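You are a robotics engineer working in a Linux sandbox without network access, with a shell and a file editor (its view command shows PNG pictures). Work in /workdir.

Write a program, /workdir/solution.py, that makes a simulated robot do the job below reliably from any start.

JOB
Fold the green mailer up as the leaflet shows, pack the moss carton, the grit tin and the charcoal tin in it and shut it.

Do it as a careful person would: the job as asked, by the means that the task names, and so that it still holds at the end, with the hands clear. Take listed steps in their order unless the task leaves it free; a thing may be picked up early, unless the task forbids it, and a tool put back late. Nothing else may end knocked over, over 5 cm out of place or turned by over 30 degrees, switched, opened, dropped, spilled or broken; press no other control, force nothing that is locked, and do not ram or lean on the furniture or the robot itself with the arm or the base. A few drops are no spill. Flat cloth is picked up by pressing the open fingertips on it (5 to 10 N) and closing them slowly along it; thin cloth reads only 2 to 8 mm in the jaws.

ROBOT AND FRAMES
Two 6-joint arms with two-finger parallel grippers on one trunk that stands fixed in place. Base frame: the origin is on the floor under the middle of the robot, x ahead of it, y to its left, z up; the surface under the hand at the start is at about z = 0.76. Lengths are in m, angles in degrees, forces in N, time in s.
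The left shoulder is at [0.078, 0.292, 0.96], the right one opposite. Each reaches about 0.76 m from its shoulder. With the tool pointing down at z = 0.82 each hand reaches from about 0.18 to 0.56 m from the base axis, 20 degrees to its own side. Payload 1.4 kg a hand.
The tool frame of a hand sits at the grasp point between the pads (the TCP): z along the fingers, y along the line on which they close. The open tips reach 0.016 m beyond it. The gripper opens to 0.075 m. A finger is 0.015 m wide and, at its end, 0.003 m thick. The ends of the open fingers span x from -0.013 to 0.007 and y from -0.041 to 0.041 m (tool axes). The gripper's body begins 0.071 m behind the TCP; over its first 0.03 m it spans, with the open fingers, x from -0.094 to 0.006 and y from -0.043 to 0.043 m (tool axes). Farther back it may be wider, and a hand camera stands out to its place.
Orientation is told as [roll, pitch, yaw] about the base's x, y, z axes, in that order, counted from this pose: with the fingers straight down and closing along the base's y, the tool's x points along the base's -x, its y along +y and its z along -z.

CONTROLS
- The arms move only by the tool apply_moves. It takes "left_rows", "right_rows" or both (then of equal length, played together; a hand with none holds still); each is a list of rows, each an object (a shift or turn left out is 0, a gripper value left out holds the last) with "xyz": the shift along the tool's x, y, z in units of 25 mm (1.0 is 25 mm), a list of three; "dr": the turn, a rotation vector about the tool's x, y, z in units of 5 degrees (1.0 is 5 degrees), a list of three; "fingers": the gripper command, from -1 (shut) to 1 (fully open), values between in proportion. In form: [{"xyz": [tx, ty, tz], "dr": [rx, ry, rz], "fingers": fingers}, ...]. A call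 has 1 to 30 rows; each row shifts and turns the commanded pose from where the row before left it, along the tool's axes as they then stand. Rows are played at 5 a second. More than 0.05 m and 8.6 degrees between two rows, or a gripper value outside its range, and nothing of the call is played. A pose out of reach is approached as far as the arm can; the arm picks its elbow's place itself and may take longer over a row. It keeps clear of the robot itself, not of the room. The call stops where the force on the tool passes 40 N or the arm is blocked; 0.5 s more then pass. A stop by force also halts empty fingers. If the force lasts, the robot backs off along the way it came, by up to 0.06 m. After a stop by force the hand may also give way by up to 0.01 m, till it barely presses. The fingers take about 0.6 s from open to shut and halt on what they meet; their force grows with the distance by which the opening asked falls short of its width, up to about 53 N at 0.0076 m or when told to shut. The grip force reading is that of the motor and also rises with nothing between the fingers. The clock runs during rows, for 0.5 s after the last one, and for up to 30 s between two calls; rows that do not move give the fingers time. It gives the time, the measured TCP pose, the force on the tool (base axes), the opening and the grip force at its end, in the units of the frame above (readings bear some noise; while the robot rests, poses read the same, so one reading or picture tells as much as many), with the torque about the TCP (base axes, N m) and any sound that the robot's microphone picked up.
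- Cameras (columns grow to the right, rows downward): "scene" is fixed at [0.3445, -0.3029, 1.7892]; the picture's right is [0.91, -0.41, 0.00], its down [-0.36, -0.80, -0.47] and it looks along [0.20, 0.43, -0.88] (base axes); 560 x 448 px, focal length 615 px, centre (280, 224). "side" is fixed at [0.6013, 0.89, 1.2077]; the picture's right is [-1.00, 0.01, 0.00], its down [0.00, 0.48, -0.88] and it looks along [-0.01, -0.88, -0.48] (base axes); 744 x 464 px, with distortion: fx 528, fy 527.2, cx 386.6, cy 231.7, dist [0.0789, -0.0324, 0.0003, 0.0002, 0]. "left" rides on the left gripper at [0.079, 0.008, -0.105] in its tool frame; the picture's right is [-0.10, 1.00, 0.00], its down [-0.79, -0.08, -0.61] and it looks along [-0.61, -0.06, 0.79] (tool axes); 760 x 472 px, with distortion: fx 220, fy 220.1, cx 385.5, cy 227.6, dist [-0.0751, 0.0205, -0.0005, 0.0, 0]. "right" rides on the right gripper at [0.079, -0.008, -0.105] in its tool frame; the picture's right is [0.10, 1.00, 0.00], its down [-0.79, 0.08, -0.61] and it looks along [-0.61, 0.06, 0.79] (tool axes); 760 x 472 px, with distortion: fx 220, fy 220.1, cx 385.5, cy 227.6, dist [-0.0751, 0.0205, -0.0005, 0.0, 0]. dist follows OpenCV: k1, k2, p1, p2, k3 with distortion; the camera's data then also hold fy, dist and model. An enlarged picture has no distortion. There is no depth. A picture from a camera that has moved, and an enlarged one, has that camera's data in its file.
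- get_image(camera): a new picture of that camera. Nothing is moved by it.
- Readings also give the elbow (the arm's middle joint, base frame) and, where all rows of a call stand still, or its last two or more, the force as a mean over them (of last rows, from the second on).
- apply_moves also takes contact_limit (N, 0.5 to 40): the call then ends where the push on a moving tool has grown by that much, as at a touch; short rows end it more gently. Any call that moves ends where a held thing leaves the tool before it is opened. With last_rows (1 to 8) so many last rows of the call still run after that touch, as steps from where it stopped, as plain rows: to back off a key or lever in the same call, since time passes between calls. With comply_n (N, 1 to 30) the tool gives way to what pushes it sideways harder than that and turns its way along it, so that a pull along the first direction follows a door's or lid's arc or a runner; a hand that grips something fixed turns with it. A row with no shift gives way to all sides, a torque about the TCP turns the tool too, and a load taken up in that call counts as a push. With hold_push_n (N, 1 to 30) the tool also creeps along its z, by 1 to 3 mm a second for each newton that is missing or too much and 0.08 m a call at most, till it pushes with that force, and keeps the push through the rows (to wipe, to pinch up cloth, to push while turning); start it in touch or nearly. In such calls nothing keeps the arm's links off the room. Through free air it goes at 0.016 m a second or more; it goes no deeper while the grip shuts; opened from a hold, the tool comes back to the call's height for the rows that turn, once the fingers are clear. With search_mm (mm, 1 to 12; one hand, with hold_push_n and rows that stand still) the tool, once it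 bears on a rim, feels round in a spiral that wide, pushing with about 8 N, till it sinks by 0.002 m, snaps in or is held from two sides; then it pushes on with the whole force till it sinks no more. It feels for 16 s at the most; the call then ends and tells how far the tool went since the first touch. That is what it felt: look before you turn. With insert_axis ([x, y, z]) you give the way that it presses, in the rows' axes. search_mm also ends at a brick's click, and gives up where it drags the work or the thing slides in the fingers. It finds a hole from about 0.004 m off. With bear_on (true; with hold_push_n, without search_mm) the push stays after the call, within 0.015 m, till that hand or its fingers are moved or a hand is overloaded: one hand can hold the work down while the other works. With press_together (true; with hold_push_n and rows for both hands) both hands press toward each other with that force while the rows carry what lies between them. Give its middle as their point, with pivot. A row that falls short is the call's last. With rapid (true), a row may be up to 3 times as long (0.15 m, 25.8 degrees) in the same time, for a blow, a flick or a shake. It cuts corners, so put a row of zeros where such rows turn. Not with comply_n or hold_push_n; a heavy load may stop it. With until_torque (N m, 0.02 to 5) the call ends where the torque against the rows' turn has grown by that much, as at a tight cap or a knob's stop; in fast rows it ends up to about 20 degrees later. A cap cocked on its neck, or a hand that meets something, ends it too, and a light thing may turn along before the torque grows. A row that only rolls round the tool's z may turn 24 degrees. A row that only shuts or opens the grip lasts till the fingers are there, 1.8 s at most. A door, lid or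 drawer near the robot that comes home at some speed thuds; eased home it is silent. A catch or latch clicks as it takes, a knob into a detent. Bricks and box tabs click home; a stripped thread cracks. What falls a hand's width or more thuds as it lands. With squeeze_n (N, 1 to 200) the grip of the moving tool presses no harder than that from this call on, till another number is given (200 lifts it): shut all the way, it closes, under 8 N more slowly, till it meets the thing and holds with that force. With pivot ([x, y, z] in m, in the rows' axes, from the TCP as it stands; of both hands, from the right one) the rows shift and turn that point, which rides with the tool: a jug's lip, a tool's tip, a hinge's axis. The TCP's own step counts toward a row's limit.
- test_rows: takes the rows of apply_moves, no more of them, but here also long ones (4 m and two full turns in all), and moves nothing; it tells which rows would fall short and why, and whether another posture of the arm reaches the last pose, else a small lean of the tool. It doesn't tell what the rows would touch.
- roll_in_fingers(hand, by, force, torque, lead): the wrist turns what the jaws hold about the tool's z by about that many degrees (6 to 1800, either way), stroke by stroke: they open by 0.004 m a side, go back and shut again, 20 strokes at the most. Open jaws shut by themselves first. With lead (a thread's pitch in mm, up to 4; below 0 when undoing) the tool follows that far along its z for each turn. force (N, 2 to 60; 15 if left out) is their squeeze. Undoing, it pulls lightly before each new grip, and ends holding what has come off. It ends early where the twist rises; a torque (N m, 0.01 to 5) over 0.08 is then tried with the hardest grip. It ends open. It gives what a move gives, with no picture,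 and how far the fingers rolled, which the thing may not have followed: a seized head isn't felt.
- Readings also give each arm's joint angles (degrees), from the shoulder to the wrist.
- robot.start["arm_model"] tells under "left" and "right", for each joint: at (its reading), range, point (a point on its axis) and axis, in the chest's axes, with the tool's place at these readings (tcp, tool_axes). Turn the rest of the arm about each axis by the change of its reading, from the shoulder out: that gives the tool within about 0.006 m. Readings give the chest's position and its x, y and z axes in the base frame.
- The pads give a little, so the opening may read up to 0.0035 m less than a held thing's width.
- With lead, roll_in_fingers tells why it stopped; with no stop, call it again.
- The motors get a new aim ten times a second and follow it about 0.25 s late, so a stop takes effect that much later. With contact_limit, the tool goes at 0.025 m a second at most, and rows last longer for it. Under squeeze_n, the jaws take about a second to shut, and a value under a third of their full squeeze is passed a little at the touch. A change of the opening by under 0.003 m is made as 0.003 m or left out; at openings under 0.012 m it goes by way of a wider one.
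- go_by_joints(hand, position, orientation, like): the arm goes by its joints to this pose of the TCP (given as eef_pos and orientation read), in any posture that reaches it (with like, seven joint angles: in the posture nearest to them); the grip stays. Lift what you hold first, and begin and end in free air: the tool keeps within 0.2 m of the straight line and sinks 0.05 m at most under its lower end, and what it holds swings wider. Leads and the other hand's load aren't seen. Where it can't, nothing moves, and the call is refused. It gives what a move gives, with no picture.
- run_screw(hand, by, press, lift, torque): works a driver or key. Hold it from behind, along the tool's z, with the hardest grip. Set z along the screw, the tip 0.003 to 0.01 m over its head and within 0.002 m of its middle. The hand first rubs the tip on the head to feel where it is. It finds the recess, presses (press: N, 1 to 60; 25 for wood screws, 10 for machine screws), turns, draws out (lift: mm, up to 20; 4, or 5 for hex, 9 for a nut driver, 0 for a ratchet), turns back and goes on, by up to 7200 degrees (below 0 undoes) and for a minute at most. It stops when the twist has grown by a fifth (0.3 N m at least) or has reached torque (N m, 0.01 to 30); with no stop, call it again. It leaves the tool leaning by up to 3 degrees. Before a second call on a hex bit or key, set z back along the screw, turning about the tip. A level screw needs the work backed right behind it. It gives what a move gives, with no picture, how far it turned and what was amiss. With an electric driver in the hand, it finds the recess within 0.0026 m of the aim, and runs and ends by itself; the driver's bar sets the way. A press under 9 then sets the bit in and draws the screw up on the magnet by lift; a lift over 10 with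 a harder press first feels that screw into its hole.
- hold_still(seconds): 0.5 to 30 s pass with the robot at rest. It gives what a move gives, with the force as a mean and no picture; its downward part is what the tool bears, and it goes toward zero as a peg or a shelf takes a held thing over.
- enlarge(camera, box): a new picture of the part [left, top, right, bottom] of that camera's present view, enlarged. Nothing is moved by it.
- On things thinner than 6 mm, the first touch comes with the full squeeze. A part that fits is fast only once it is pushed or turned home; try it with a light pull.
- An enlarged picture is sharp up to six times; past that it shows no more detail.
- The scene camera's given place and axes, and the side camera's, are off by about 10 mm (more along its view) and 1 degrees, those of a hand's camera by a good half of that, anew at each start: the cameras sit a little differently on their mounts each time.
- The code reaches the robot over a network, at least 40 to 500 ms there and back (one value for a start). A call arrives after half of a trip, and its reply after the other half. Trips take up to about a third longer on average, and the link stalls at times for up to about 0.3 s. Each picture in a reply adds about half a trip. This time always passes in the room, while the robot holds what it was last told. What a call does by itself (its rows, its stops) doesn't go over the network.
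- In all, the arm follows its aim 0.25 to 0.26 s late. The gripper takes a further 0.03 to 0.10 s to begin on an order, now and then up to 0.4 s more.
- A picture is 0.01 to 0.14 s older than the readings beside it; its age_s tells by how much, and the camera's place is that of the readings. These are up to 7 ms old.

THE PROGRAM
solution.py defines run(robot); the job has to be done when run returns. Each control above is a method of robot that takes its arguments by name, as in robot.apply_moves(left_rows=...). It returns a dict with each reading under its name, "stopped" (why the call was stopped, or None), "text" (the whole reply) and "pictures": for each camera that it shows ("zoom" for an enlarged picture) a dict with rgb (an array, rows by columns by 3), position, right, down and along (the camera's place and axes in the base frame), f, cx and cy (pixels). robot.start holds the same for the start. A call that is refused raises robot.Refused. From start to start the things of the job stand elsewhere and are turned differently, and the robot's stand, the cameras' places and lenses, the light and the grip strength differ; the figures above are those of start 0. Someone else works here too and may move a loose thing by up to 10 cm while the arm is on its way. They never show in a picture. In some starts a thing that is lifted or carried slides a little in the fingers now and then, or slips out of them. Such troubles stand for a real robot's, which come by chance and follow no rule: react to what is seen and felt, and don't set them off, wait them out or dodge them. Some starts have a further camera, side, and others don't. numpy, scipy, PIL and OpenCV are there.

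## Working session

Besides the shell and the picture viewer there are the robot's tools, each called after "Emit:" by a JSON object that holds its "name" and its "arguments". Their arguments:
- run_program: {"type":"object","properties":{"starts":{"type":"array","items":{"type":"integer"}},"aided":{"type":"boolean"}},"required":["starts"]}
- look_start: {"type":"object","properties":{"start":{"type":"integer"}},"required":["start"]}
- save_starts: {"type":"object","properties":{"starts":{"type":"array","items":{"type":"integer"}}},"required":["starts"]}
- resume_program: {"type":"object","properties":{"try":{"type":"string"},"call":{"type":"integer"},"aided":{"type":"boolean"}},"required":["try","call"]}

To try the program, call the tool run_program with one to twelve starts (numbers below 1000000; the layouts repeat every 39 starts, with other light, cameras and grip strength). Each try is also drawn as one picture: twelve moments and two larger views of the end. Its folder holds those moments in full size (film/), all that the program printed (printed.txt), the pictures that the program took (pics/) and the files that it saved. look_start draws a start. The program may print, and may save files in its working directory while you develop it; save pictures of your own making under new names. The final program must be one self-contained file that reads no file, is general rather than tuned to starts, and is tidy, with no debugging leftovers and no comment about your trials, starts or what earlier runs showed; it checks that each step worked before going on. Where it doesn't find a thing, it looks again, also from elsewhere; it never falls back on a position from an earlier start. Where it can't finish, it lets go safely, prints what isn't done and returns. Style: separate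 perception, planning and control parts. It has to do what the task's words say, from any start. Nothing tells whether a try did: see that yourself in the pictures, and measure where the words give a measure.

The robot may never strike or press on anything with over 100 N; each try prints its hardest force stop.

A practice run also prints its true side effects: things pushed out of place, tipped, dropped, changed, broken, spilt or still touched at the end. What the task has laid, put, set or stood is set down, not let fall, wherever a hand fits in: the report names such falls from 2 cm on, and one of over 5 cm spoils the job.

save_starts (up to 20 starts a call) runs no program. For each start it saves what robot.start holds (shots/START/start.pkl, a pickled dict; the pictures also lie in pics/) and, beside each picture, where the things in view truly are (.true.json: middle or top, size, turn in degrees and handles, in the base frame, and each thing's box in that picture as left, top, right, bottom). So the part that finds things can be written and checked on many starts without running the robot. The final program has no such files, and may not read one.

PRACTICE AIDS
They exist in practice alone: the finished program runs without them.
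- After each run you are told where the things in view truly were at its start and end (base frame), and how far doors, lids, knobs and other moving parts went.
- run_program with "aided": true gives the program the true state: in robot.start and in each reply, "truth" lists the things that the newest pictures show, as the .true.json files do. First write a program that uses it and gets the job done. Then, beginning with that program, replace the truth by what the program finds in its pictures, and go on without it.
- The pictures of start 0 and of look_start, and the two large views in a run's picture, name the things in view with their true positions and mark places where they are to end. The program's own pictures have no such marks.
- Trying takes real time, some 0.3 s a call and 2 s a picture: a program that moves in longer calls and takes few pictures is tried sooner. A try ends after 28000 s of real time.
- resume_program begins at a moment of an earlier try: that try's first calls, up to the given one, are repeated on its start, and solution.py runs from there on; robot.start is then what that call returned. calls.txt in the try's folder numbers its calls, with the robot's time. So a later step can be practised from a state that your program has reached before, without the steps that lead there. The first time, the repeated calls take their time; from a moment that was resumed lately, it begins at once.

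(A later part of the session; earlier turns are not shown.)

```bash
cd /workdir; sed -n 1,420p src/c_plan.py
```

```text
# ======================================================================================
# Planning
# ======================================================================================

class Block:
    """A box that the arms keep a distance from."""

    def __init__(self, low, high, distance, pose=np.eye(4)):
        self.low, self.high, self.distance, self.pose = np.array(low), np.array(high), distance, pose

    def gaps(self, points):
        local = (points - self.pose[:3, 3]) @ self.pose[:3, :3]
        beyond = np.maximum(self.low - local, local - self.high)
        return norm(np.maximum(beyond, 0)) + np.minimum(beyond.max(-1), 0) - self.distance


BEAM = Block([-0.2, -0.43, 0.83], [0.185, 0.43, 0.893], 0.008)
WORK_PLACES = [(0, 0, 0), (-12, 0, 0), (12, 0.02, 0), (0, 0, 0.05), (0, -0.03, 0)]  # turn and shift


class Room:
    """The table's edges, the tray and the goods, and the blocks that stand for what is around them."""

    def __init__(self, front, left):
        self.front, self.left, self.tray = front, left, None
        self.goods, self.contents = {}, {}  # poses outside the mailer, and poses in its frame
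        self.table = Block([front - 0.02, -2, 0], [2, 2, TABLE], 0)
        self.around = [BEAM, Block([-1, left + 0.01, 0], [2, 2, 0.93], 0.008),
                       Block([-1, -2, 0], [2, left - TABLE_WIDTH - 0.02, 0.9], 0.008),
                       Block([0, -2, -1], [2, 2, 0.32], 0, frame(turn(Y, 28), [front + 0.505, 0, TABLE]))]

    @property
    def on_tray(self):
        return [] if self.tray is None else [Block([*-TRAY, 0], [*TRAY, 0.01], 0.001, self.tray)]

    def note(self, name, pose, mailer):
        """Keep a good's pose; None if it is in a hand."""
        self.goods.pop(name, None)
        self.contents.pop(name, None)
        if pose is not None and PANELS['floor'].outside(carry(inverse(mailer.pose), pose[:3, 3])) < -0.012:
            self.contents[name] = inverse(mailer.pose) @ pose
        elif pose is not None:
            self.goods[name] = pose

    def poses(self, mailer):
        return self.goods | {name: mailer.pose @ pose for name, pose in self.contents.items()}

    def blocks(self, poses):
        """The blocks that stand for goods, by name."""
        return {name: Block(np.multiply(GOODS[name], [-0.5, -0.5, 0]), np.multiply(GOODS[name], [0.5, 0.5, 1]),
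                            0.002, pose) for name, pose in poses.items()}

    def grid(self, cell, margin=0.005):
        """Places along x and along y that cover the table up to the leaflet."""
        return (np.arange(self.front + margin, self.front + 0.51 - margin, cell),
                np.arange(self.left - TABLE_WIDTH + margin, self.left - margin, cell))

    def settled(self, pose, mailer):
        """A good's pose at the height of what it stands on: the mailer's floor, the tray or the table."""
        place, height = pose[:3, 3], 0
        if PANELS['floor'].outside(carry(inverse(mailer.pose), place)) < 0:
            height = CARD
        elif self.tray is None or (abs(carry(inverse(self.tray), place)[:2]) < TRAY).all():
            height = TRAY_FLOOR
        return frame(pose[:3, :3], [*place[:2], TABLE + height])

    def free_spots(self, name, mailer):
        """Poses in which a good can stand on the tray or on the bare table, the nearest first."""
        start = self.poses(mailer)[name]
        others = [block for other, block in self.blocks(self.goods).items() if other != name]
        places = sorted(itertools.product(*self.grid(0.05)), key=lambda place: norm(place - start[:2, 3]))
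        for place, yaw in itertools.product([start[:2, 3], *places], (20, -10, 50, -40, 80, -70)):
            pose = self.settled(on_table(*place, yaw), mailer)
            outline = footprint(name, pose)
            rim = (abs(carry(inverse(self.tray), outline)[:, :2]) - TRAY).max(1)
            if ((rim.max() < -0.01 or rim.min() > 0.025) and place[0] > max(self.front + 0.08, 0.33)
                    and place[1] > self.left - TABLE_WIDTH + 0.07
                    and norm(EDGES.placed(mailer, Z)[0] - pose[:3, 3]).min() > 0.1
                    and all(block.gaps(outline).min() > 0.012 for block in others)):
                yield pose

    def clearance(self, mailer):
        """The least room between the mailer and the tray or the goods."""
        outline = EDGES.placed(mailer, Z)[0]
        blocks = [*self.on_tray, *self.blocks(self.goods).values()]
        return min((block.gaps(outline).min() for block in blocks), default=1)

    def prying_place(self, blank):
        """The shift to the nearest place for the blank at which its front edge is on the table or well over its brink."""
        def flaw(shift):
            moved = blank.moved(frame(place=shift) @ blank.pose)
            near, far = sorted(moved.at(-120.7, v)[0] for v in (-45, 45))
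            on_brink = min(self.front + 0.014 - near, max(far + 0.008 - self.front, self.front - 0.045 - near))
            reach = EDGES.placed(moved, Z)[0].max(0)
            spare = min(self.clearance(moved), self.front + 0.525 - reach[0], self.left + 0.01 - reach[1])
            return (norm(shift) + 20 * (max(0.287 - near, on_brink, 0) + max(0.004 - spare, 0))
                    + 4 * max(moved.pose[0, 3] - 0.42, 0) + 2 * max(moved.pose[1, 3] - 0.24, 0))

        return min((mm(x, y, 0) for x in range(-100, 170, 10) for y in range(-60, 100, 15)), key=flaw)

    def work_place(self, mailer, yaw, variant):
        """A pose that suits both hands: close to the tray and well on the table."""
        turned, ahead, aside = WORK_PLACES[variant % len(WORK_PLACES)]
        x = np.clip(0.41 + ahead, self.front + 0.075, self.front + 0.22 + ahead / 2)
        poses = [on_table(x, y + aside, yaw + turned) for y in np.arange(0.4, min(self.left - 0.485, 0.02), -0.005)]
        clear = [self.clearance(mailer.moved(frame(place=-aside * Y) @ pose))
                 > np.interp(pose[1, 3], [0.17, 0.25], [0.036, 0.02]) for pose in poses]
        return poses[max(np.argmin(clear + [False]) - 1, 0)]


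def lean(pitch, roll, spin):
    """A tool orientation that points forward by pitch and to the left by roll."""
    return turn(Y, -np.asarray(pitch)) @ turn(X, roll) @ turn(Z, spin) @ Arm.DOWN


def around(best, reach, step=10):
    """Values near a preferred one, each with its cost."""
    return [(best + k * step, (k * step / 30) ** 2) for k in range(-(reach // step), reach // step + 1)]


def either(*values):
    return [(value, 0) for value in values]


def postures(pose, pitches, rolls, spins):
    """Tool orientations in a frame and their costs, from choices of pitch, roll and spin."""
    choices = np.array(list(itertools.product(pitches, rolls, spins)))
    return pose[:3, :3] @ lean(*choices[..., 0].T), choices[..., 1].sum(1)


def any_posture():
    """Tool orientations that lean any way, and their costs."""
    choices = [(tilt, heading, spin) for tilt in (0, 15, 30, 40, 50, 60)
               for heading in range(0, 360, {0: 360, 15: 45}.get(tilt, 20)) for spin in range(-150, 151, 30)]
    tilt, heading, spin = np.array(choices, float).T
    return turn(Z, heading) @ lean(tilt, 0, spin - heading), (tilt / 45) ** 2 + (spin / 150) ** 2


ANY_POSTURE = any_posture()


class Way:
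    """A waypoint of the fingers, and the mailer as it stands when they are there.

    push is the force to exert; touch names the panels that the fingers may meet; facing is the
    direction in which the place lies from the shut tips; swing turns the tool with its work;
    point is the part of the tool that is meant; checks is how often its arrival there is measured
    and corrected, and dwell how long it then stays.
    """

    def __init__(self, place, mailer, opening=0., push=np.zeros(3), touch=(), facing=np.zeros(3),
                 swing=np.eye(3), spin=0., point=TIP, speed=0.08, checks=0, dwell=0.):
        self.place, self.mailer, self.opening, self.push = place, mailer, opening, push
        self.touch, self.facing, self.swing, self.point = touch, facing, swing, point
        self.spin, self.speed, self.checks, self.dwell = spin, speed, checks, dwell

    def but(self, **changes):
        return Way(**vars(self) | changes)

    def poses(self, rotations):
        rotations = self.swing @ rotations @ turn(Z, -self.spin)
        bulk = abs(self.facing @ rotations) @ mm(6, 2.5, 0)
        return frame(rotations, self.place - bulk[..., None] * self.facing - rotations @ self.point)


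class Stroke:
    """Waypoints of one hand with the tool orientation that was chosen for them."""

    def __init__(self, hand, ways, rotation, margin=0., cost=0.):
        self.hand, self.ways, self.rotation, self.margin, self.cost = hand, ways, rotation, margin, cost
        self.score = min(margin, 0.008) - 0.002 * cost
        self.poses = np.array([way.poses(rotation) for way in ways])

    def part(self, start, end=None):
        return Stroke(self.hand, self.ways[start:end], self.rotation, self.margin, self.cost)

    def but(self, **changes):
        return Stroke(self.hand, [way.but(**changes) for way in self.ways], self.rotation, self.margin, self.cost)

    def along(self, *ways):
        """Other waypoints for the same hand in the same orientation."""
        return Stroke(self.hand, list(ways), self.rotation)

    def moved(self, move):
        return self.along(*(way.but(place=carry(move, way.place), swing=move[:3, :3] @ way.swing,
                                    mailer=way.mailer.moved(move @ way.mailer.pose)) for way in self.ways))


def ranked(strokes):
    if not strokes:
        raise NoWay('no hand gets at the place')
    return sorted(strokes, key=lambda stroke: -stroke.score)


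def first_of(plan, *choices):
    """The result of planning for the first combination of choices that allows it."""
    for choice in itertools.product(*choices):
        with contextlib.suppress(NoWay):
            return plan(*choice)
    raise NoWay('no hand gets at the place')


def matching(picks, puts):
    """The best pair of strokes that hold a good in the same way."""
    pairs = [(pick, puts[grasp]) for grasp, pick in picks.items() if grasp in puts]
    if not pairs:
        raise NoWay('no grasp suits both places')
    return max(pairs, key=lambda pair: pair[0].score + pair[1].score)


def sphere_gaps(centres, radii, others, other_radii):
    """The least gap from each of several sets of spheres to another set."""
    squares = (centres ** 2).sum(-1)[..., None] + (others ** 2).sum(-1) - 2 * centres @ others.T
    return (np.sqrt(np.maximum(squares, 0)) - radii[:, None] - other_radii).min((-1, -2))


class Planner:
    """Chooses orientations and paths that are within reach and clear of everything."""

    APART = 0.028
    LAG = 0.115  # how far the motors' aim may lie from the tool before the arm counts as blocked
    TOLERANCE = np.array([[0.003], [0.009]])

    def __init__(self, arms, room):
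        self.arms, self.room = arms, room
        self.random = np.random.default_rng(0)
        depth = TIP[2] - gripper_balls(0)[:, 2]
        self.keep = np.full(len(arms['left'].balls(Arm.DRAWN_AT, 0)[1]), 0.015)
        self.keep[:GRIPPER] = np.minimum(0.08 * depth - 0.001, 0.008)

    def margins(self, hand, joints, opening, mailer, other, touch=(), keep=None):
        """How much more room than needed the arm has at several postures: from the rest, from the card."""
        centres, radii = self.arms[hand].balls(joints, opening)
        needed = radii + (self.keep if keep is None else keep)
        gaps = np.min([block.gaps(centres) for block in self.room.around], 0)
        near = np.min([block.gaps(centres) for block in [self.room.table] + self.room.on_tray], 0)
        first = FINGERS if 'table' in touch else 0
        gaps[:, first:] = np.minimum(gaps, near)[:, first:]
        for name, block in self.room.blocks(self.room.poses(mailer)).items():
            first = FINGERS if name in touch else 0
            gaps[:, first:] = np.minimum(gaps[:, first:], block.gaps(centres[:, first:]))
        card = np.full(len(joints), np.inf)
        for name, pose in mailer.frames.items():
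            part = slice(FINGERS if name in touch else 0, -8)
            local = (centres[:, part] - pose[:3, 3]) @ pose[:3, :3]
            gap = np.hypot(np.maximum(PANELS[name].outside(local), 0), local[..., 2]) - CARD / 2
            card = np.minimum(card, (gap - needed[part]).min(1))
        itself = (norm(centres[:, -12:] - centres[:, GRIPPER - 1, None]) - radii[-12:]).min(1) - 0.04
        least = np.minimum((gaps - needed).min(1), itself)
        if other is not None:
            least = np.minimum(least, sphere_gaps(centres, radii, *other) - self.APART)
        return np.array([least, card])

    def swept(self, stroke):
        """The spheres that an arm fills in the course of a stroke."""
        arm = self.arms[stroke.hand]
        parts = [arm.balls(arm.joints_at(pose), way.opening) for pose, way in zip(stroke.poses, stroke.ways)]
        return tuple(np.concatenate(part) for part in zip(*parts))

    def strokes(self, hand, ways, choices, other=None):
        """All orientations in which a hand can follow waypoints, the best one first."""
        arm, (rotations, costs) = self.arms[hand], choices
        margins = np.full((2, len(costs)), np.inf)
        for way in ways:
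            poses = way.poses(rotations)
            leeway = np.minimum(arm.leeway(arm.motor_aim(poses, way.push, way.point)), arm.leeway(arm.joints_at(poses)))
            spare = self.LAG - arm.lag(poses, way.push, way.point)
            margins[0] = np.min([margins[0], leeway / 1000 - 0.005, spare / 3], 0)
        for way in [ways[-1], *ways[:-1]]:
            alive = (margins > -self.TOLERANCE).all(0)
            if alive.any():
                joints = arm.joints_at(way.poses(rotations[alive]))
                margins[:, alive] = np.minimum(margins[:, alive], self.margins(
                    hand, joints, way.opening, way.mailer, other, way.touch))
        alive, margins = (margins > -self.TOLERANCE).all(0), margins.min(0)
        best = np.argsort(0.002 * costs - np.minimum(margins, 0.008))
        best = best[alive[best]][:60]
        return [Stroke(hand, ways, rotations[i], margins[i], costs[i]) for i in best]

    def team(self, holds, *tasks):
        """The best stroke to hold with, and for each task the best stroke that is clear of it."""
        def thinned(strokes, count):
            return [(s, self.swept(Stroke(s.hand, s.ways[::-2], s.rotation) if len(s.ways) > 5 else s))
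                    for s in strokes[:count // 2] + strokes[count // 2::max(1, 2 * len(strokes) // count)]]

        tasks = [thinned(strokes, 24) for strokes in tasks]
        best, best_score = None, -np.inf
        for hold, held in thinned(holds, 60):
            if hold.score + sum(task[0][0].score for task in tasks) <= best_score:
                break
            team, score = [hold], hold.score
            for task in tasks:
                pick, pick_score = None, -np.inf
                for work, balls in task:
                    if work.score > pick_score:
                        spare = sphere_gaps(*balls, *held) - self.APART
                        if spare > 0 and work.score + min(spare - 0.015, 0) / 2 > pick_score:
                            pick, pick_score = work, work.score + min(spare - 0.015, 0) / 2
                team, score = team + [pick], score + pick_score
            if score > best_score:
                best, best_score = team, score
        if best is None:
            raise NoWay('the hands would be in the way of each other')
        return best

    def path(self, hand, start, goal, opening, mailer, other, load=0.):
        """Closely spaced joint angles that lead from one posture to another, or None."""
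        arm = self.arms[hand]
        ends = np.array([start, goal])
        poses = arm.base @ arm.forward(ends)
        keep = np.maximum(self.keep + 0.008, 0.014)
        keep[:2] += load
        allowed = np.minimum(self.margins(hand, ends, opening, mailer, other, keep=keep), 0)[:, None] - 0.002

        def clear(joints):
            tips = carry(arm.base @ arm.forward(joints), TIP)
            away = norm(tips[:, None] - carry(poses, TIP))
            bound = np.maximum(allowed + 0.15 * away, np.minimum(allowed + 0.4 * away, -0.013)).min(2)
            return (self.margins(hand, joints, opening, mailer, other, keep=keep) >= np.minimum(bound, 0)).all(0)

        def travel(joints, others):
            return norm(arm.balls(joints, 0)[0][..., ::9, :] - arm.balls(others, 0)[0][..., ::9, :]).max(-1)

        def leg(a, b, spacing):
            return np.linspace(a, b, int(travel(a, b) / spacing) + 2)

        if clear(leg(start, goal, 0.008)).all():
            return leg(start, goal, 0.02)
        for count, scatter in ((40, 1), (120, 1.5), (240, 2.5)):
            nodes = self.stopovers(arm, ends, poses, count, scatter)
            nodes = np.vstack([ends, nodes[clear(nodes)]])
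            marks = arm.balls(nodes, 0)[0][:, ::9]
            lengths = norm(marks[:, None] - marks).max(-1) + 0.03
            checked = set()
            for _ in range(6 * count):
                before = dijkstra(lengths, indices=1, return_predecessors=True)[1]
                if before[0] < 0:
                    break
                route = [0]
                while route[-1] != 1:
                    route.append(before[route[-1]])
                for i, j in zip(route, route[1:]):
                    if (i, j) not in checked and not clear(leg(nodes[i], nodes[j], 0.008)).all():
                        lengths[i, j] = lengths[j, i] = np.inf
                        break
                    checked.add((i, j))
                else:
                    return np.vstack([leg(nodes[i], nodes[j], 0.02) for i, j in zip(route, route[1:])])
        return None

    def survey_poses(self, hand, blank, seat, other, count=6):
        """Poses like those of the work, as unlike as can be, from which a hand sees the blank."""
        arm, draw = self.arms[hand], lambda low, high: self.random.uniform(low, high, 600)
        rotations = lean(draw(-15, 40), -arm.side * draw(-10, 55), draw(-100, 100))
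        tips = np.c_[draw(0.32, 0.55), blank.pose[1, 3] + draw(-0.14, 0.14), TABLE + draw(0.07, 0.15)]
        poses = frame(rotations, tips - rotations @ TIP)
        poses = poses[arm.leeway(arm.solve(poses)) > 10]
        poses = poses[self.margins(hand, arm.solve(poses), WIDE, blank, other).min(0) > 0.03]
        rays = unit(carry(inverse(poses @ seat)[:, None], carry(blank.pose, EDGES.points[EDGES.cut][::6])))
        seen = ((abs(rays[..., 0]) < 1.5 * rays[..., 2]) & (abs(rays[..., 1]) < 0.95 * rays[..., 2])).mean(1)
        poses = poses[np.argsort(-seen)[:max(count, len(poses) // 2)]]
        joints = arm.solve(poses) * [1.5, 1, 1, 1, 1, 0.5]
        chosen = [0]
        while len(chosen) < count:
            chosen.append(norm(joints[:, None] - joints[chosen]).min(1).argmax())
        return poses[sorted(chosen, key=lambda i: joints[i, 5])]

    def stopovers(self, arm, ends, poses, count, scatter):
        """Postures to pass through: drawn back from either end, or raised between them."""
        drawn = [frame(place=distance * way) @ pose for pose in poses
                 for way in (Z, -pose[:3, 2], unit(Z - pose[:3, 2]), unit(Z - X), unit(Z + arm.side * Y))
                 for distance in (0.03, 0.06, 0.1, 0.16, 0.22)]
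        shares = np.clip(self.random.uniform(-0.3, 1.3, (count, 1)), 0, 1)
        joints = ends[0] + shares * (ends[1] - ends[0])
        joints[:, 3:] += self.random.normal(0, 10 * scatter, (count, 3))
        shifts = self.random.normal([-0.02, 0.03 * arm.side, 0.08], 0.04 * scatter, (count, 3))
        nodes = arm.joints_at(np.vstack([drawn, frame(place=shifts) @ arm.base @ arm.forward(joints)]))
        return nodes[arm.leeway(nodes) > 3]


CREASE = 0.9  # N m that one metre of fresh crease takes before it gives
HOLD = 0.032
GENTLE = 0.022  # m/s at which a tip may meet the table
NEARLY_UPRIGHT = 87  # a wall that leans inward is in the way of the side walls' tops
STAGES = 4  # waypoints of a slide


def springs_to(peak):
    """The angle at which a crease comes to rest after it was bent to another."""
    return 0.62 * peak - 9


def resistance(name, radius, start, angle):
    """The force, at a distance from a crease that rests at one angle, that holds it at another."""
    share = np.clip((angle - start) / max(20, 1.5 * start), 0, 1 - max(angle, 0) / 400)
    return share * CREASE * np.ptp(PANELS[name].outline @ PANELS[name].axis) / radius


def above(way, rise, **changes):
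    return way.but(place=way.place + rise * Z, **changes)


def press_ways(mailer, spot, force, later=(), height=0.025):
    """Come down on a flat panel and press on it, clear of the mailer's later states too."""
    place, touch = mailer.at(*spot, 3), ['floor', 'left outer', 'right outer', 'table']
    landed = Way(place, mailer.level, 0, -2 * Z, touch, -Z, speed=GENTLE)
    return [Way(place + height * Z, mailer.level), above(landed, 0.005, push=0 * Z, speed=0.06), landed,
            *(landed.but(mailer=state.level, push=-force * Z, speed=0.06) for state in (mailer, *later))]


def drag_ways(mailer, shift):
    """Press on the flat blank and slide it along, against its friction on the table."""
    ways = press_ways(mailer, (0, 0), 10)
    start, moved = ways[-1], mailer.moved(frame(place=shift) @ mailer.pose)
    pull = start.but(push=start.push + 5 * unit(shift), speed=0.08)
    end = start.but(place=start.place + shift, mailer=moved, speed=0.08)
    return [*ways, pull, end.but(push=pull.push, checks=3), end, Way(end.place + 0.02 * Z, moved)]
```

```bash
cd /workdir; sed -n 420,760p src/c_plan.py
```

```text
def front_grip_ways(mailer, v, angles=()):
    """Come down over the front wall, grip it and turn it to the given angles."""
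    def way(angle, slant=0., height=36, opening=0.):
        turned = mailer.folded({'front': angle})
        return Way(turned.at(-56.5 - height, v, 0, 'front'), turned, opening, touch=['front'],
                   swing=turn(mailer.along(Y), angle + slant - 90))

    start = mailer.angles['front']
    slant = np.clip(80 - start, 0, 8)
    over = way(start, slant, 64, HOLD)
    return [over.but(place=over.place + 0.022 * Z, touch=()), way(start, slant, 36, HOLD), way(start + slant),
            *map(way, angles)]


def side_grip_ways(mailer, hand, u):
    """Come down over a finished side wall and grip it."""
    touch = side_parts(hand)
    return [Way(mailer.at(u, SIDE[hand] * 89.9, z), mailer, opening, touch=touch * (z < 70))
            for z, opening in ((82, 0.04), (32, 0.04), (32, 0))]


def ear_grip_ways(mailer, hand):
    """Come down over a back ear, grip it, and stand the back wall up by it."""
    ear = f'{hand} back ear'
    upright = mailer.folded({'back': NEARLY_UPRIGHT, ear: max(mailer.angles[ear], 88)})

    def way(share, height=35, opening=0.):
        state = mailer.folded({name: mailer.angles[name] + share * (upright.angles[name] - mailer.angles[name])
                               for name in ('back', ear)})
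        return Way(state.at(56.5 + height, SIDE[hand] * 124, 0, ear), state, opening, touch=[ear] * (height < 70),
                   swing=state.frames[ear][:3, :3] @ upright.frames[ear][:3, :3].T, speed=0.06)

    return [way(0, 84, HOLD), way(0, 35, HOLD), way(0), way(0.5), way(1)]


def carried(way, move):
    """The waypoint of a gripping hand after it has moved the mailer."""
    return Way(carry(move, way.place), way.mailer.moved(move @ way.mailer.pose), touch=way.touch,
               swing=move[:3, :3] @ way.swing)


def carrying(ways, moves):
    """The waypoints of a grip and of moves made with it; the end of a slide is checked."""
    return ways + [carried(ways[-1], move).but(checks=3 * (index == STAGES - 1)) for index, move in enumerate(moves)]


def slide(start, goal):
    """The moves that lead the mailer in stages from one pose to another."""
    return [blend(start, goal, share) @ inverse(start) for share in np.linspace(0, 1, STAGES + 1)[1:]]


def rolled(mailer, hand, angle, pivot):
    """The move that raises one side of the mailer."""
    return hinge(mailer.at(0, -SIDE[hand] * pivot), mailer.along(X), SIDE[hand] * angle)


def fold_ways(mailer, name, spot, goal, touch=(), sag=0., dwell=0.5):
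    """Push a panel round its crease with the shut tips, hold it there, and let it spring back.

    Where the fingers' flanks may touch the panels, the tips pass lower by up to sag.
    """
    panel, start = PANELS[name], mailer.angles[name]
    radius = norm(np.cross(mm(*spot, 0) - panel.point, panel.axis))
    rest = max(start, springs_to(min(goal, 150)))

    def way(angle, standoff=0., loaded_from=start):
        state = mailer.folded({name: angle})
        facing = state.frames[name][:3, 2]
        place = state.at(*spot, panel=name) - facing * (CARD / 2 + standoff) - sag * cosd(min(angle, 90)) * Z
        flank = [name] if standoff == 0 and goal - angle > 45 else []
        return Way(place, state, push=resistance(name, radius, loaded_from, angle) * facing,
                   touch=[*touch, *flank], facing=facing)

    angles = np.linspace(start, goal, int((goal - start) / 20) + 2)
    return [way(start, 0.02 + sag), *map(way, angles[:-1]), way(goal).but(checks=4, dwell=dwell),
            way((goal + rest) / 2, 0, rest), way(rest, 0, rest), way(rest, 0.014 + sag, rest)]


def lever_ways(mailer, v, finger, peak):
    """Stand one finger on the floor, pinch the front wall's edge with the other, and tip the hand."""
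    far = TIP - finger * 0.035 * Y

    def way(angle, height=0, force=0, reach=0, opening=WIDE, speed=0.05):
        swing = turn(mailer.along(Y), angle)
        return Way(mailer.at(-51.5, v, 3 + height) - swing @ mailer.along(mm(reach, 0, 0)),
                   mailer.folded({'front': angle}), opening, -force * Z, ['floor', 'front', 'table'],
                   swing=swing, point=far + finger * mm(0, reach, 0), speed=speed)

    return [way(0, 25), way(0, 5), way(0, 0, 5, 36, speed=GENTLE), way(0, 0, 18, 14),
            *(way(a, 0, 19, 10 - min(2 * a, 28), 0, 0.03) for a in np.linspace(3, peak, 6)),
            way(peak, 0, 16), way(peak), way(peak, 30).but(mailer=mailer.folded({'front': springs_to(peak)}))]


def wedge_ways(mailer, v, finger, goal=132):
    """Raise the front wall from under its edge on the slanted inner face of an open finger."""
    opening, start = 0.055, max(mailer.angles['front'], 0)
    depth = np.clip(64 * sind(start) - 2, 5, 12)

    def way(angle, force=0., back=0., lower=depth, speed=0.05):
        out, up = mailer.along([-cosd(angle), 0, sind(angle)]), mailer.along([sind(angle), 0, cosd(angle)])
        on_edge = 0.0642 * out + mailer.along(mm(0.3 * lower, 0, -lower))
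        on_face = 0.053 * out - CARD / 2 * up + mailer.along(mm(0, 0, 1.5))
        place = mailer.at(-56.5, v, 0) + on_edge + np.clip((angle - 50) / 30, 0, 1) * (on_face - on_edge)
        grip = 2.8 / np.tan(np.radians(min(22 + angle, 90))) * (back == 0)
        return Way(place - mailer.along(mm(back, 0, 0)), mailer.folded({'front': angle}), opening,
                   force * up - grip * out, ['front', 'left front ear', 'right front ear', 'table'],
                   point=TIP + finger * opening / 2 * Y, speed=speed)

    rest = springs_to(goal)
    angles = [start, start + 4, *np.linspace(start + 12, goal, 8)]
    ways = [way(a, resistance('front', 0.055, start, a)).but(checks=int(a > 30)) for a in angles]
    return [way(start, 0, 12, depth - 22), way(start, 0, 12, speed=GENTLE), *ways[:-1],
            ways[-1].but(checks=4, dwell=1), way((goal + rest) / 2, 0.7), way(rest, 0, 16)]


def heave_ways(mailer, lifted, hand, u):
    """Slip the shut tips under the lifted side of the mailer, and swing its outer wall up on them.

    Where the upper crease has given way already, they push on the outer wall itself.
    """
    side = SIDE[hand]
    touch = side_parts(hand)

    def way(v, z, angle, force):
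        state = mailer.folded({touch[0]: angle})
        return Way(mailer.at(u, side * v, z), state, push=force * state.frames[touch[0]][:3, 2], touch=touch)

    rise = [(186, 18, 30, 1), (168, 34, 40, 1.3), (146, 50, 50, 1.6), (122, 56, 66, 2)]
    if mailer.angles[touch[1]] > 25:
        rise = [(148, 8, 12, 0), (145, 21, 26, 3), (137, 34, 42, 3), (122, 49, 64, 2)]
    return [way(245, 15, 0, 0).but(mailer=lifted), way(200, 9, 0, 0).but(mailer=lifted), *(way(*stage) for stage in rise),
            way(106, 56, 82, 2), way(95, 54, 92, 2), way(115, 56, 72, 0.7), way(145, 52, 50, 0),
            way(175, 55, 48, 0)]


def lid_way(mailer, angle, start=0., out=0, u=240):
    """The open left hand astride the lid's far corner, its lower finger bearing the back wall."""
    opening, force = 0.05, resistance('back', 0.184, start, angle)
    state = mailer.folded({'back': angle, 'lid': max(mailer.angles['lid'], 12 * force)})
    place = state.at(u, 50 + out, -1.5 - 20 * max(cosd(angle), 0), 'tuck')
    place[2] = max(place[2], TABLE + 0.009)
    return Way(place, state, opening, force * state.frames['lid'][:3, 2], ['lid', 'tuck'],
               spin=-min(angle, 95) * 0.9, point=TIP + opening / 2 * Y)


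def lift_ways(mailer):
    """Raise the back wall by the lid for the first time, and set it back to where it rests."""
    return [*(lid_way(mailer, angle, 0, -4, 248) for angle in (10, 24, 38, 52, 66, 82)),
            *(lid_way(mailer, 28, 28, out, 248) for out in (-4, 50))]


def swing_ways(mailer, peak):
    """Take the lid's corner from the side and swing the back wall well past upright."""
    start, rest = mailer.angles['back'], springs_to(peak) - 6
    angles = np.linspace(start, peak, 7)
    return [lid_way(mailer, start, start, 50), *(lid_way(mailer, angle, min(start, 30)) for angle in angles[:-1]),
            lid_way(mailer, peak, 30).but(checks=4, dwell=8), *(lid_way(mailer, angle, rest) for angle in (110, 88)),
            *(lid_way(mailer, rest, rest, out) for out in (0, 50))]


def ear_ways(mailer, name, peak):
    """Turn an ear in; a back ear overhangs the tips at first, and takes its wall along as it goes."""
    hand, end, _ = name.split()
    ways = fold_ways(mailer, name, (80 if end == 'back' else -82, SIDE[hand] * 128), peak, dwell=3)
    if end == 'front':
        return ways
    first = ways[0].but(place=np.maximum(ways[0].place, [-1, -1, TABLE + 0.012]))
    return [first.but(place=first.place + mailer.along(mm(18, SIDE[hand] * 22, 10))),
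            *(way.but(touch=[name]) for way in (first, ways[1])),
            *(way.but(mailer=way.mailer.folded({'back': 92}), touch=[name]) for way in ways[2:-3]), *ways[-3:]]


def side_parts(hand):
    return [f'{hand} {part}' for part in ('outer', 'top', 'inner', 'front ear', 'back ear')]


def roll_over_ways(mailer, hand, u=20):
    """Turn an inner wall over with one finger while the other keeps the outer wall up, then pinch.

    The finger keeps away from the upper crease: bent too far, it sets the tabs on the floor.
    """
    side, touch = SIDE[hand], side_parts(hand)
    outer, top, inner = walls = touch[:3]
    start, bent = mailer.angles[outer], mailer.angles[top] + mailer.angles[inner]

    def way(place, state, force):
        rim = side * carry(inverse(mailer.pose), state.at(u, side * 158.3, 0, outer))[1]
        opening = np.clip(max(rim, 0.0933) + 0.0057 - side * carry(inverse(mailer.pose), place)[1], 0.026, WIDE)
        return Way(place, state, opening, force * state.frames[inner][:3, 2], touch,
                   swing=turn(mailer.along(X), -side * np.interp(state.angles[inner], [50, 80], [10, 3])),
                   point=TIP - side * opening / 2 * Y, speed=0.05)

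    def stand(angle, standoff=0):
        state = mailer.folded({outer: angle})
        if start + bent > 105:
            return way(state.at(u, side * 197, -1.5 - 1.5 * standoff, inner), state, 0)
        return way(state.at(u, side * 227.6, 0, inner) + mailer.along(mm(0, side * (3 + standoff), -18)), state, 0)

    def bend(first, second, radius):
        state = mailer.folded({outer: 90, top: first, inner: second} | ({'back': 91} if first > 55 else {}))
        return way(state.at(u, side * (165.2 + radius), -1.5, inner), state, min(first / 20, 1) * 120 / (radius + 6))

    bends = [(4, 4, 30), (20, 15, 30), (38, 28, 31), (52, 42, 32), (58, 56, 36), (62, 72, 42), (64, 86, 48), (66, 98, 50)]
    done = sum(first + second < bent - 10 for first, second, _ in bends[:4])
    rolled = mailer.folded(dict.fromkeys(walls, 90) | {'back': 91})
    return [stand(start, 16), *map(stand, np.linspace(start, max(start, 76), 3)),
            *(bend(*bends[max(index, done)]) for index in range(len(bends))),
            Way(mailer.at(u, side * 89.9, 16), rolled, 0, touch=touch, speed=0.03)]


def palm_ways(low, force):
    """Load the palm on a pinched wall, loosen the fingers under that load, and take it off."""
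    pressed = low.but(push=-force * Z, speed=0.08)
    loose = low.but(push=-25 * Z, opening=0.0125, speed=0.08)
    return [low.but(push=-6 * Z, speed=0.04), *[pressed] * 5, pressed.but(opening=loose.opening), *[loose] * 4,
            loose.but(push=0 * Z, speed=0.16)]


GRASP_TILTS = np.array([-30, -20, -10, 0, 10, 20, 25, 30, 35, 40, 45.])
GRASPS = lean(GRASP_TILTS, 0, 0), ((GRASP_TILTS - 30) / 30) ** 2
GRASP_HEIGHT = mm(0, 0, 7)
BERTHS = {'moss carton': (4, -34, -34), 'grit tin': (4, 27, 1), 'charcoal tin': (10, 54, 44)}  # u, v lowered, v final


def pick_ways(mailer, name, pose, roll=0):
    """Come down round a good and lift it; the tool's orientation counts from the good's frame."""
    width = GOODS[name][1]
    down = Way(carry(pose, GRASP_HEIGHT + mm(0, 0, abs(roll) / 4)), mailer, min(width + 0.02, WIDE),
               touch=[name, 'table', 'floor'], swing=pose[:3, :3] @ turn(X, roll), speed=0.04)
    if PANELS['floor'].outside(carry(inverse(mailer.pose), pose[:3, 3])) < 0:
        down = down.but(opening=width + 0.01, touch=[*down.touch, *GOODS])
        return [above(down, 0.07), down, above(down, 0.075, opening=width, speed=0.08)]
    return [above(down, 0.045), down, above(down, 0.05, opening=width, speed=0.08)]


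def put_ways(lowered, final, height):
    """Lower a held good from a height, slide it to its place, set it down and leave it."""
    loose = final.but(opening=final.opening + 0.005)
    return [above(lowered, height, touch=['lid', 'tuck']), above(lowered, 0.03, speed=0.08), above(lowered, 0.003),
            above(final, 0.003), final.but(push=-1.5 * Z, speed=GENTLE), loose,
            above(loose, 0.025), above(loose, height + 0.005, speed=0.1)]


def stow_ways(mailer, name, heading):
    """Put a good in its berth; it comes down a little to the side and pushes the earlier ones along."""
    u, *vs = BERTHS[name]
    lowered, final = (Way(mailer.at(u, v, 3) + GRASP_HEIGHT, mailer, GOODS[name][1], speed=speed,
                          touch=['floor', 'lid', 'tuck', 'table', *GOODS], swing=mailer.pose[:3, :3] @ turn(Z, heading))
                      for v, speed in zip(vs, (0.05, 0.03)))
    return put_ways(lowered, final, 0.075)


def set_down_ways(mailer, name, pose):
    way = pick_ways(mailer, name, pose)[1].but(opening=GOODS[name][1])
    return put_ways(way, way, 0.05)


def in_berth(name, pose):
    """Whether a good, at a pose in the mailer's frame, leaves room for the others, the wings and the tuck flap."""
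    u, v, _ = pose[:3, 3] * 1000
    low, high = {'moss carton': (-64, -20), 'grit tin': (-18, 14), 'charcoal tin': (28, 64)}[name]
    askew = 0 if name in ROUND else abs(wrap(yaw_of(pose), 180))
    return low < v < high and 500 * GOODS[name][0] - 54 < u < 35 and askew < 28


def twist_ways(mailer, v, give, peak):
    """Grip the tuck flap at its edge and turn the hand about its crease, while the lid gives way."""
    start, rest = mailer.angles['tuck'], springs_to(peak)

    def way(angle, opening=0., out=0.):
        share = np.clip((angle - rest) / (peak - rest), 0, 1)
        state = mailer.folded({'tuck': angle, 'lid': mailer.angles['lid'] - give * share})
        pull = (resistance('tuck', 0.109, start, angle) + give * share / 14) * state.frames['lid'][:3, 2]
        return Way(state.at(264, v, 0, 'tuck'), state, opening, -pull, touch=['tuck'] * (out == 0),
                   swing=state.frames['tuck'][:3, :3] @ upright.T, point=TIP + out * Z)

    upright = mailer.pose[:3, :3] @ turn(Y, -90)
    loose = way(rest).but(push=0 * Z)
    return [way(start, HOLD, 0.05), way(start, HOLD), *map(way, np.linspace(start, peak, 7)),
            way((peak + rest) / 2).but(push=0 * Z), loose, loose.but(opening=0.02),
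            loose.but(opening=0.02, point=TIP + 0.05 * Z)]


def curl_ways(mailer, hand, finger, peak):
    """Sweep a wing round with the nearer finger as the lid gives way, and pinch it toward the lid that the other backs."""
    name, side, u, radius = f'{hand} wing', SIDE[hand], 173, 44
    start, ahead = mailer.angles[name], mailer.frames['lid'][:3, 2]

    def way(angle, standoff=0.):
        give = 7 * max(cosd(angle), 0) * min((angle - start) / 15, 1)
        state = mailer.folded({name: angle, 'lid': mailer.angles['lid'] + give})
        facing = state.frames[name][:3, 2]
        place = state.at(u, side * (83 + radius), -1.5 - standoff, name) - 0.003 * max(cosd(angle), 0) * ahead
        backed = (place - mailer.at(u, 0, -1.5, 'lid')) @ ahead
        opening = backed + np.interp(angle, [90, 140], [0.008, 0]) if angle > 90 else 0.054
        force = resistance(name, radius / 1000, start, angle) * (facing - min(facing @ ahead, 0) * ahead)
        return Way(place, state, opening, force, [name, 'lid'] * (standoff == 0),
                   point=TIP + finger * opening / 2 * Y, speed=0.06, checks=int(angle > start))

    pinch = way(peak).but(dwell=2)
    loose = Way(pinch.place + (0.066 - pinch.opening) * ahead, mailer.folded({name: 92}), 0.072,
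                touch=[name, 'lid'], point=TIP + finger * 0.036 * Y)
    return [way(start, 16), *map(way, np.linspace(start, peak, 9)[:-1]), pinch, loose,
            loose.but(place=loose.place + mailer.along(mm(0, side * 70, 0)), touch=())]


def shut_ways(mailer, finger, v):
    """Take the roof that lid and tuck make between the fingers, lead the tuck in, and press."""
    start, rest = mailer.angles['lid'], mailer.angles['tuck']
    touch = ['lid', 'tuck']

    def roof(lid, tuck, pitch, inward=0., onward=0., checks=0):
        state = mailer.folded({'lid': lid, 'tuck': tuck})
        swing = turn(mailer.along(Y), -pitch)
        near, across = state.at(271.5, v, -1.5, 'tuck'), swing @ mailer.along(X)
        outward, _, normal = state.frames['lid'][:3, :3].T
        opening = (state.at(230.5, v, -1.5, 'lid') - near) @ normal / (across @ normal)
        opening = max(opening + 0.003, 0.046) if lid < 20 else opening
        return Way(near, state, opening, onward * normal - inward * outward, touch,
                   swing=swing, point=TIP + finger * opening / 2 * Y, speed=0.04, checks=checks)

    def press(lid, force, rise=0., checks=0):
        state = mailer.folded({'lid': lid, 'tuck': np.interp(lid, [62, 90], [105, 91])})
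        return Way(state.at(190, v, -1.5, 'lid') + rise * Z, state, 0.062, force * state.frames['lid'][:3, 2], touch,
                   swing=turn(mailer.along(Y), np.interp(lid, [62, 90], [-12, 2])),
                   point=TIP - finger * 0.031 * Y, speed=0.03, checks=checks)

    home = [press(90, 5), press(90, 14).but(checks=1, dwell=1), press(90, 0), press(90, 0, 0.04)]
    if start > 62:
        return [press(start, 0, 0.03), press(start, 1), *home]
    leading = [(24, 112, -2, 3.5, 1.5, 1), (38, 116, 8, 4, 2.5, 1), (48, 118, 16, 4, 2.5, 1), (57, 118, 21, 4, 2.5, 1),
               (66, 117, 24, 4, 2.5, 2)]
    pitch = np.interp(start, [15, 62], [-4, 22])
    first = roof(start, rest, pitch)
    return [above(first, 0.03, touch=()), first, roof(start + 3, max(rest, 72), pitch, 1.5),
            roof(start + 6, max(rest, 92), pitch, 2.5, 0, 1), roof(start + 10, 106, pitch, 3, 0, 1),
            *(roof(*stage) for stage in leading if stage[0] > start + 10), press(73, 3), press(82, 3), *home]
```

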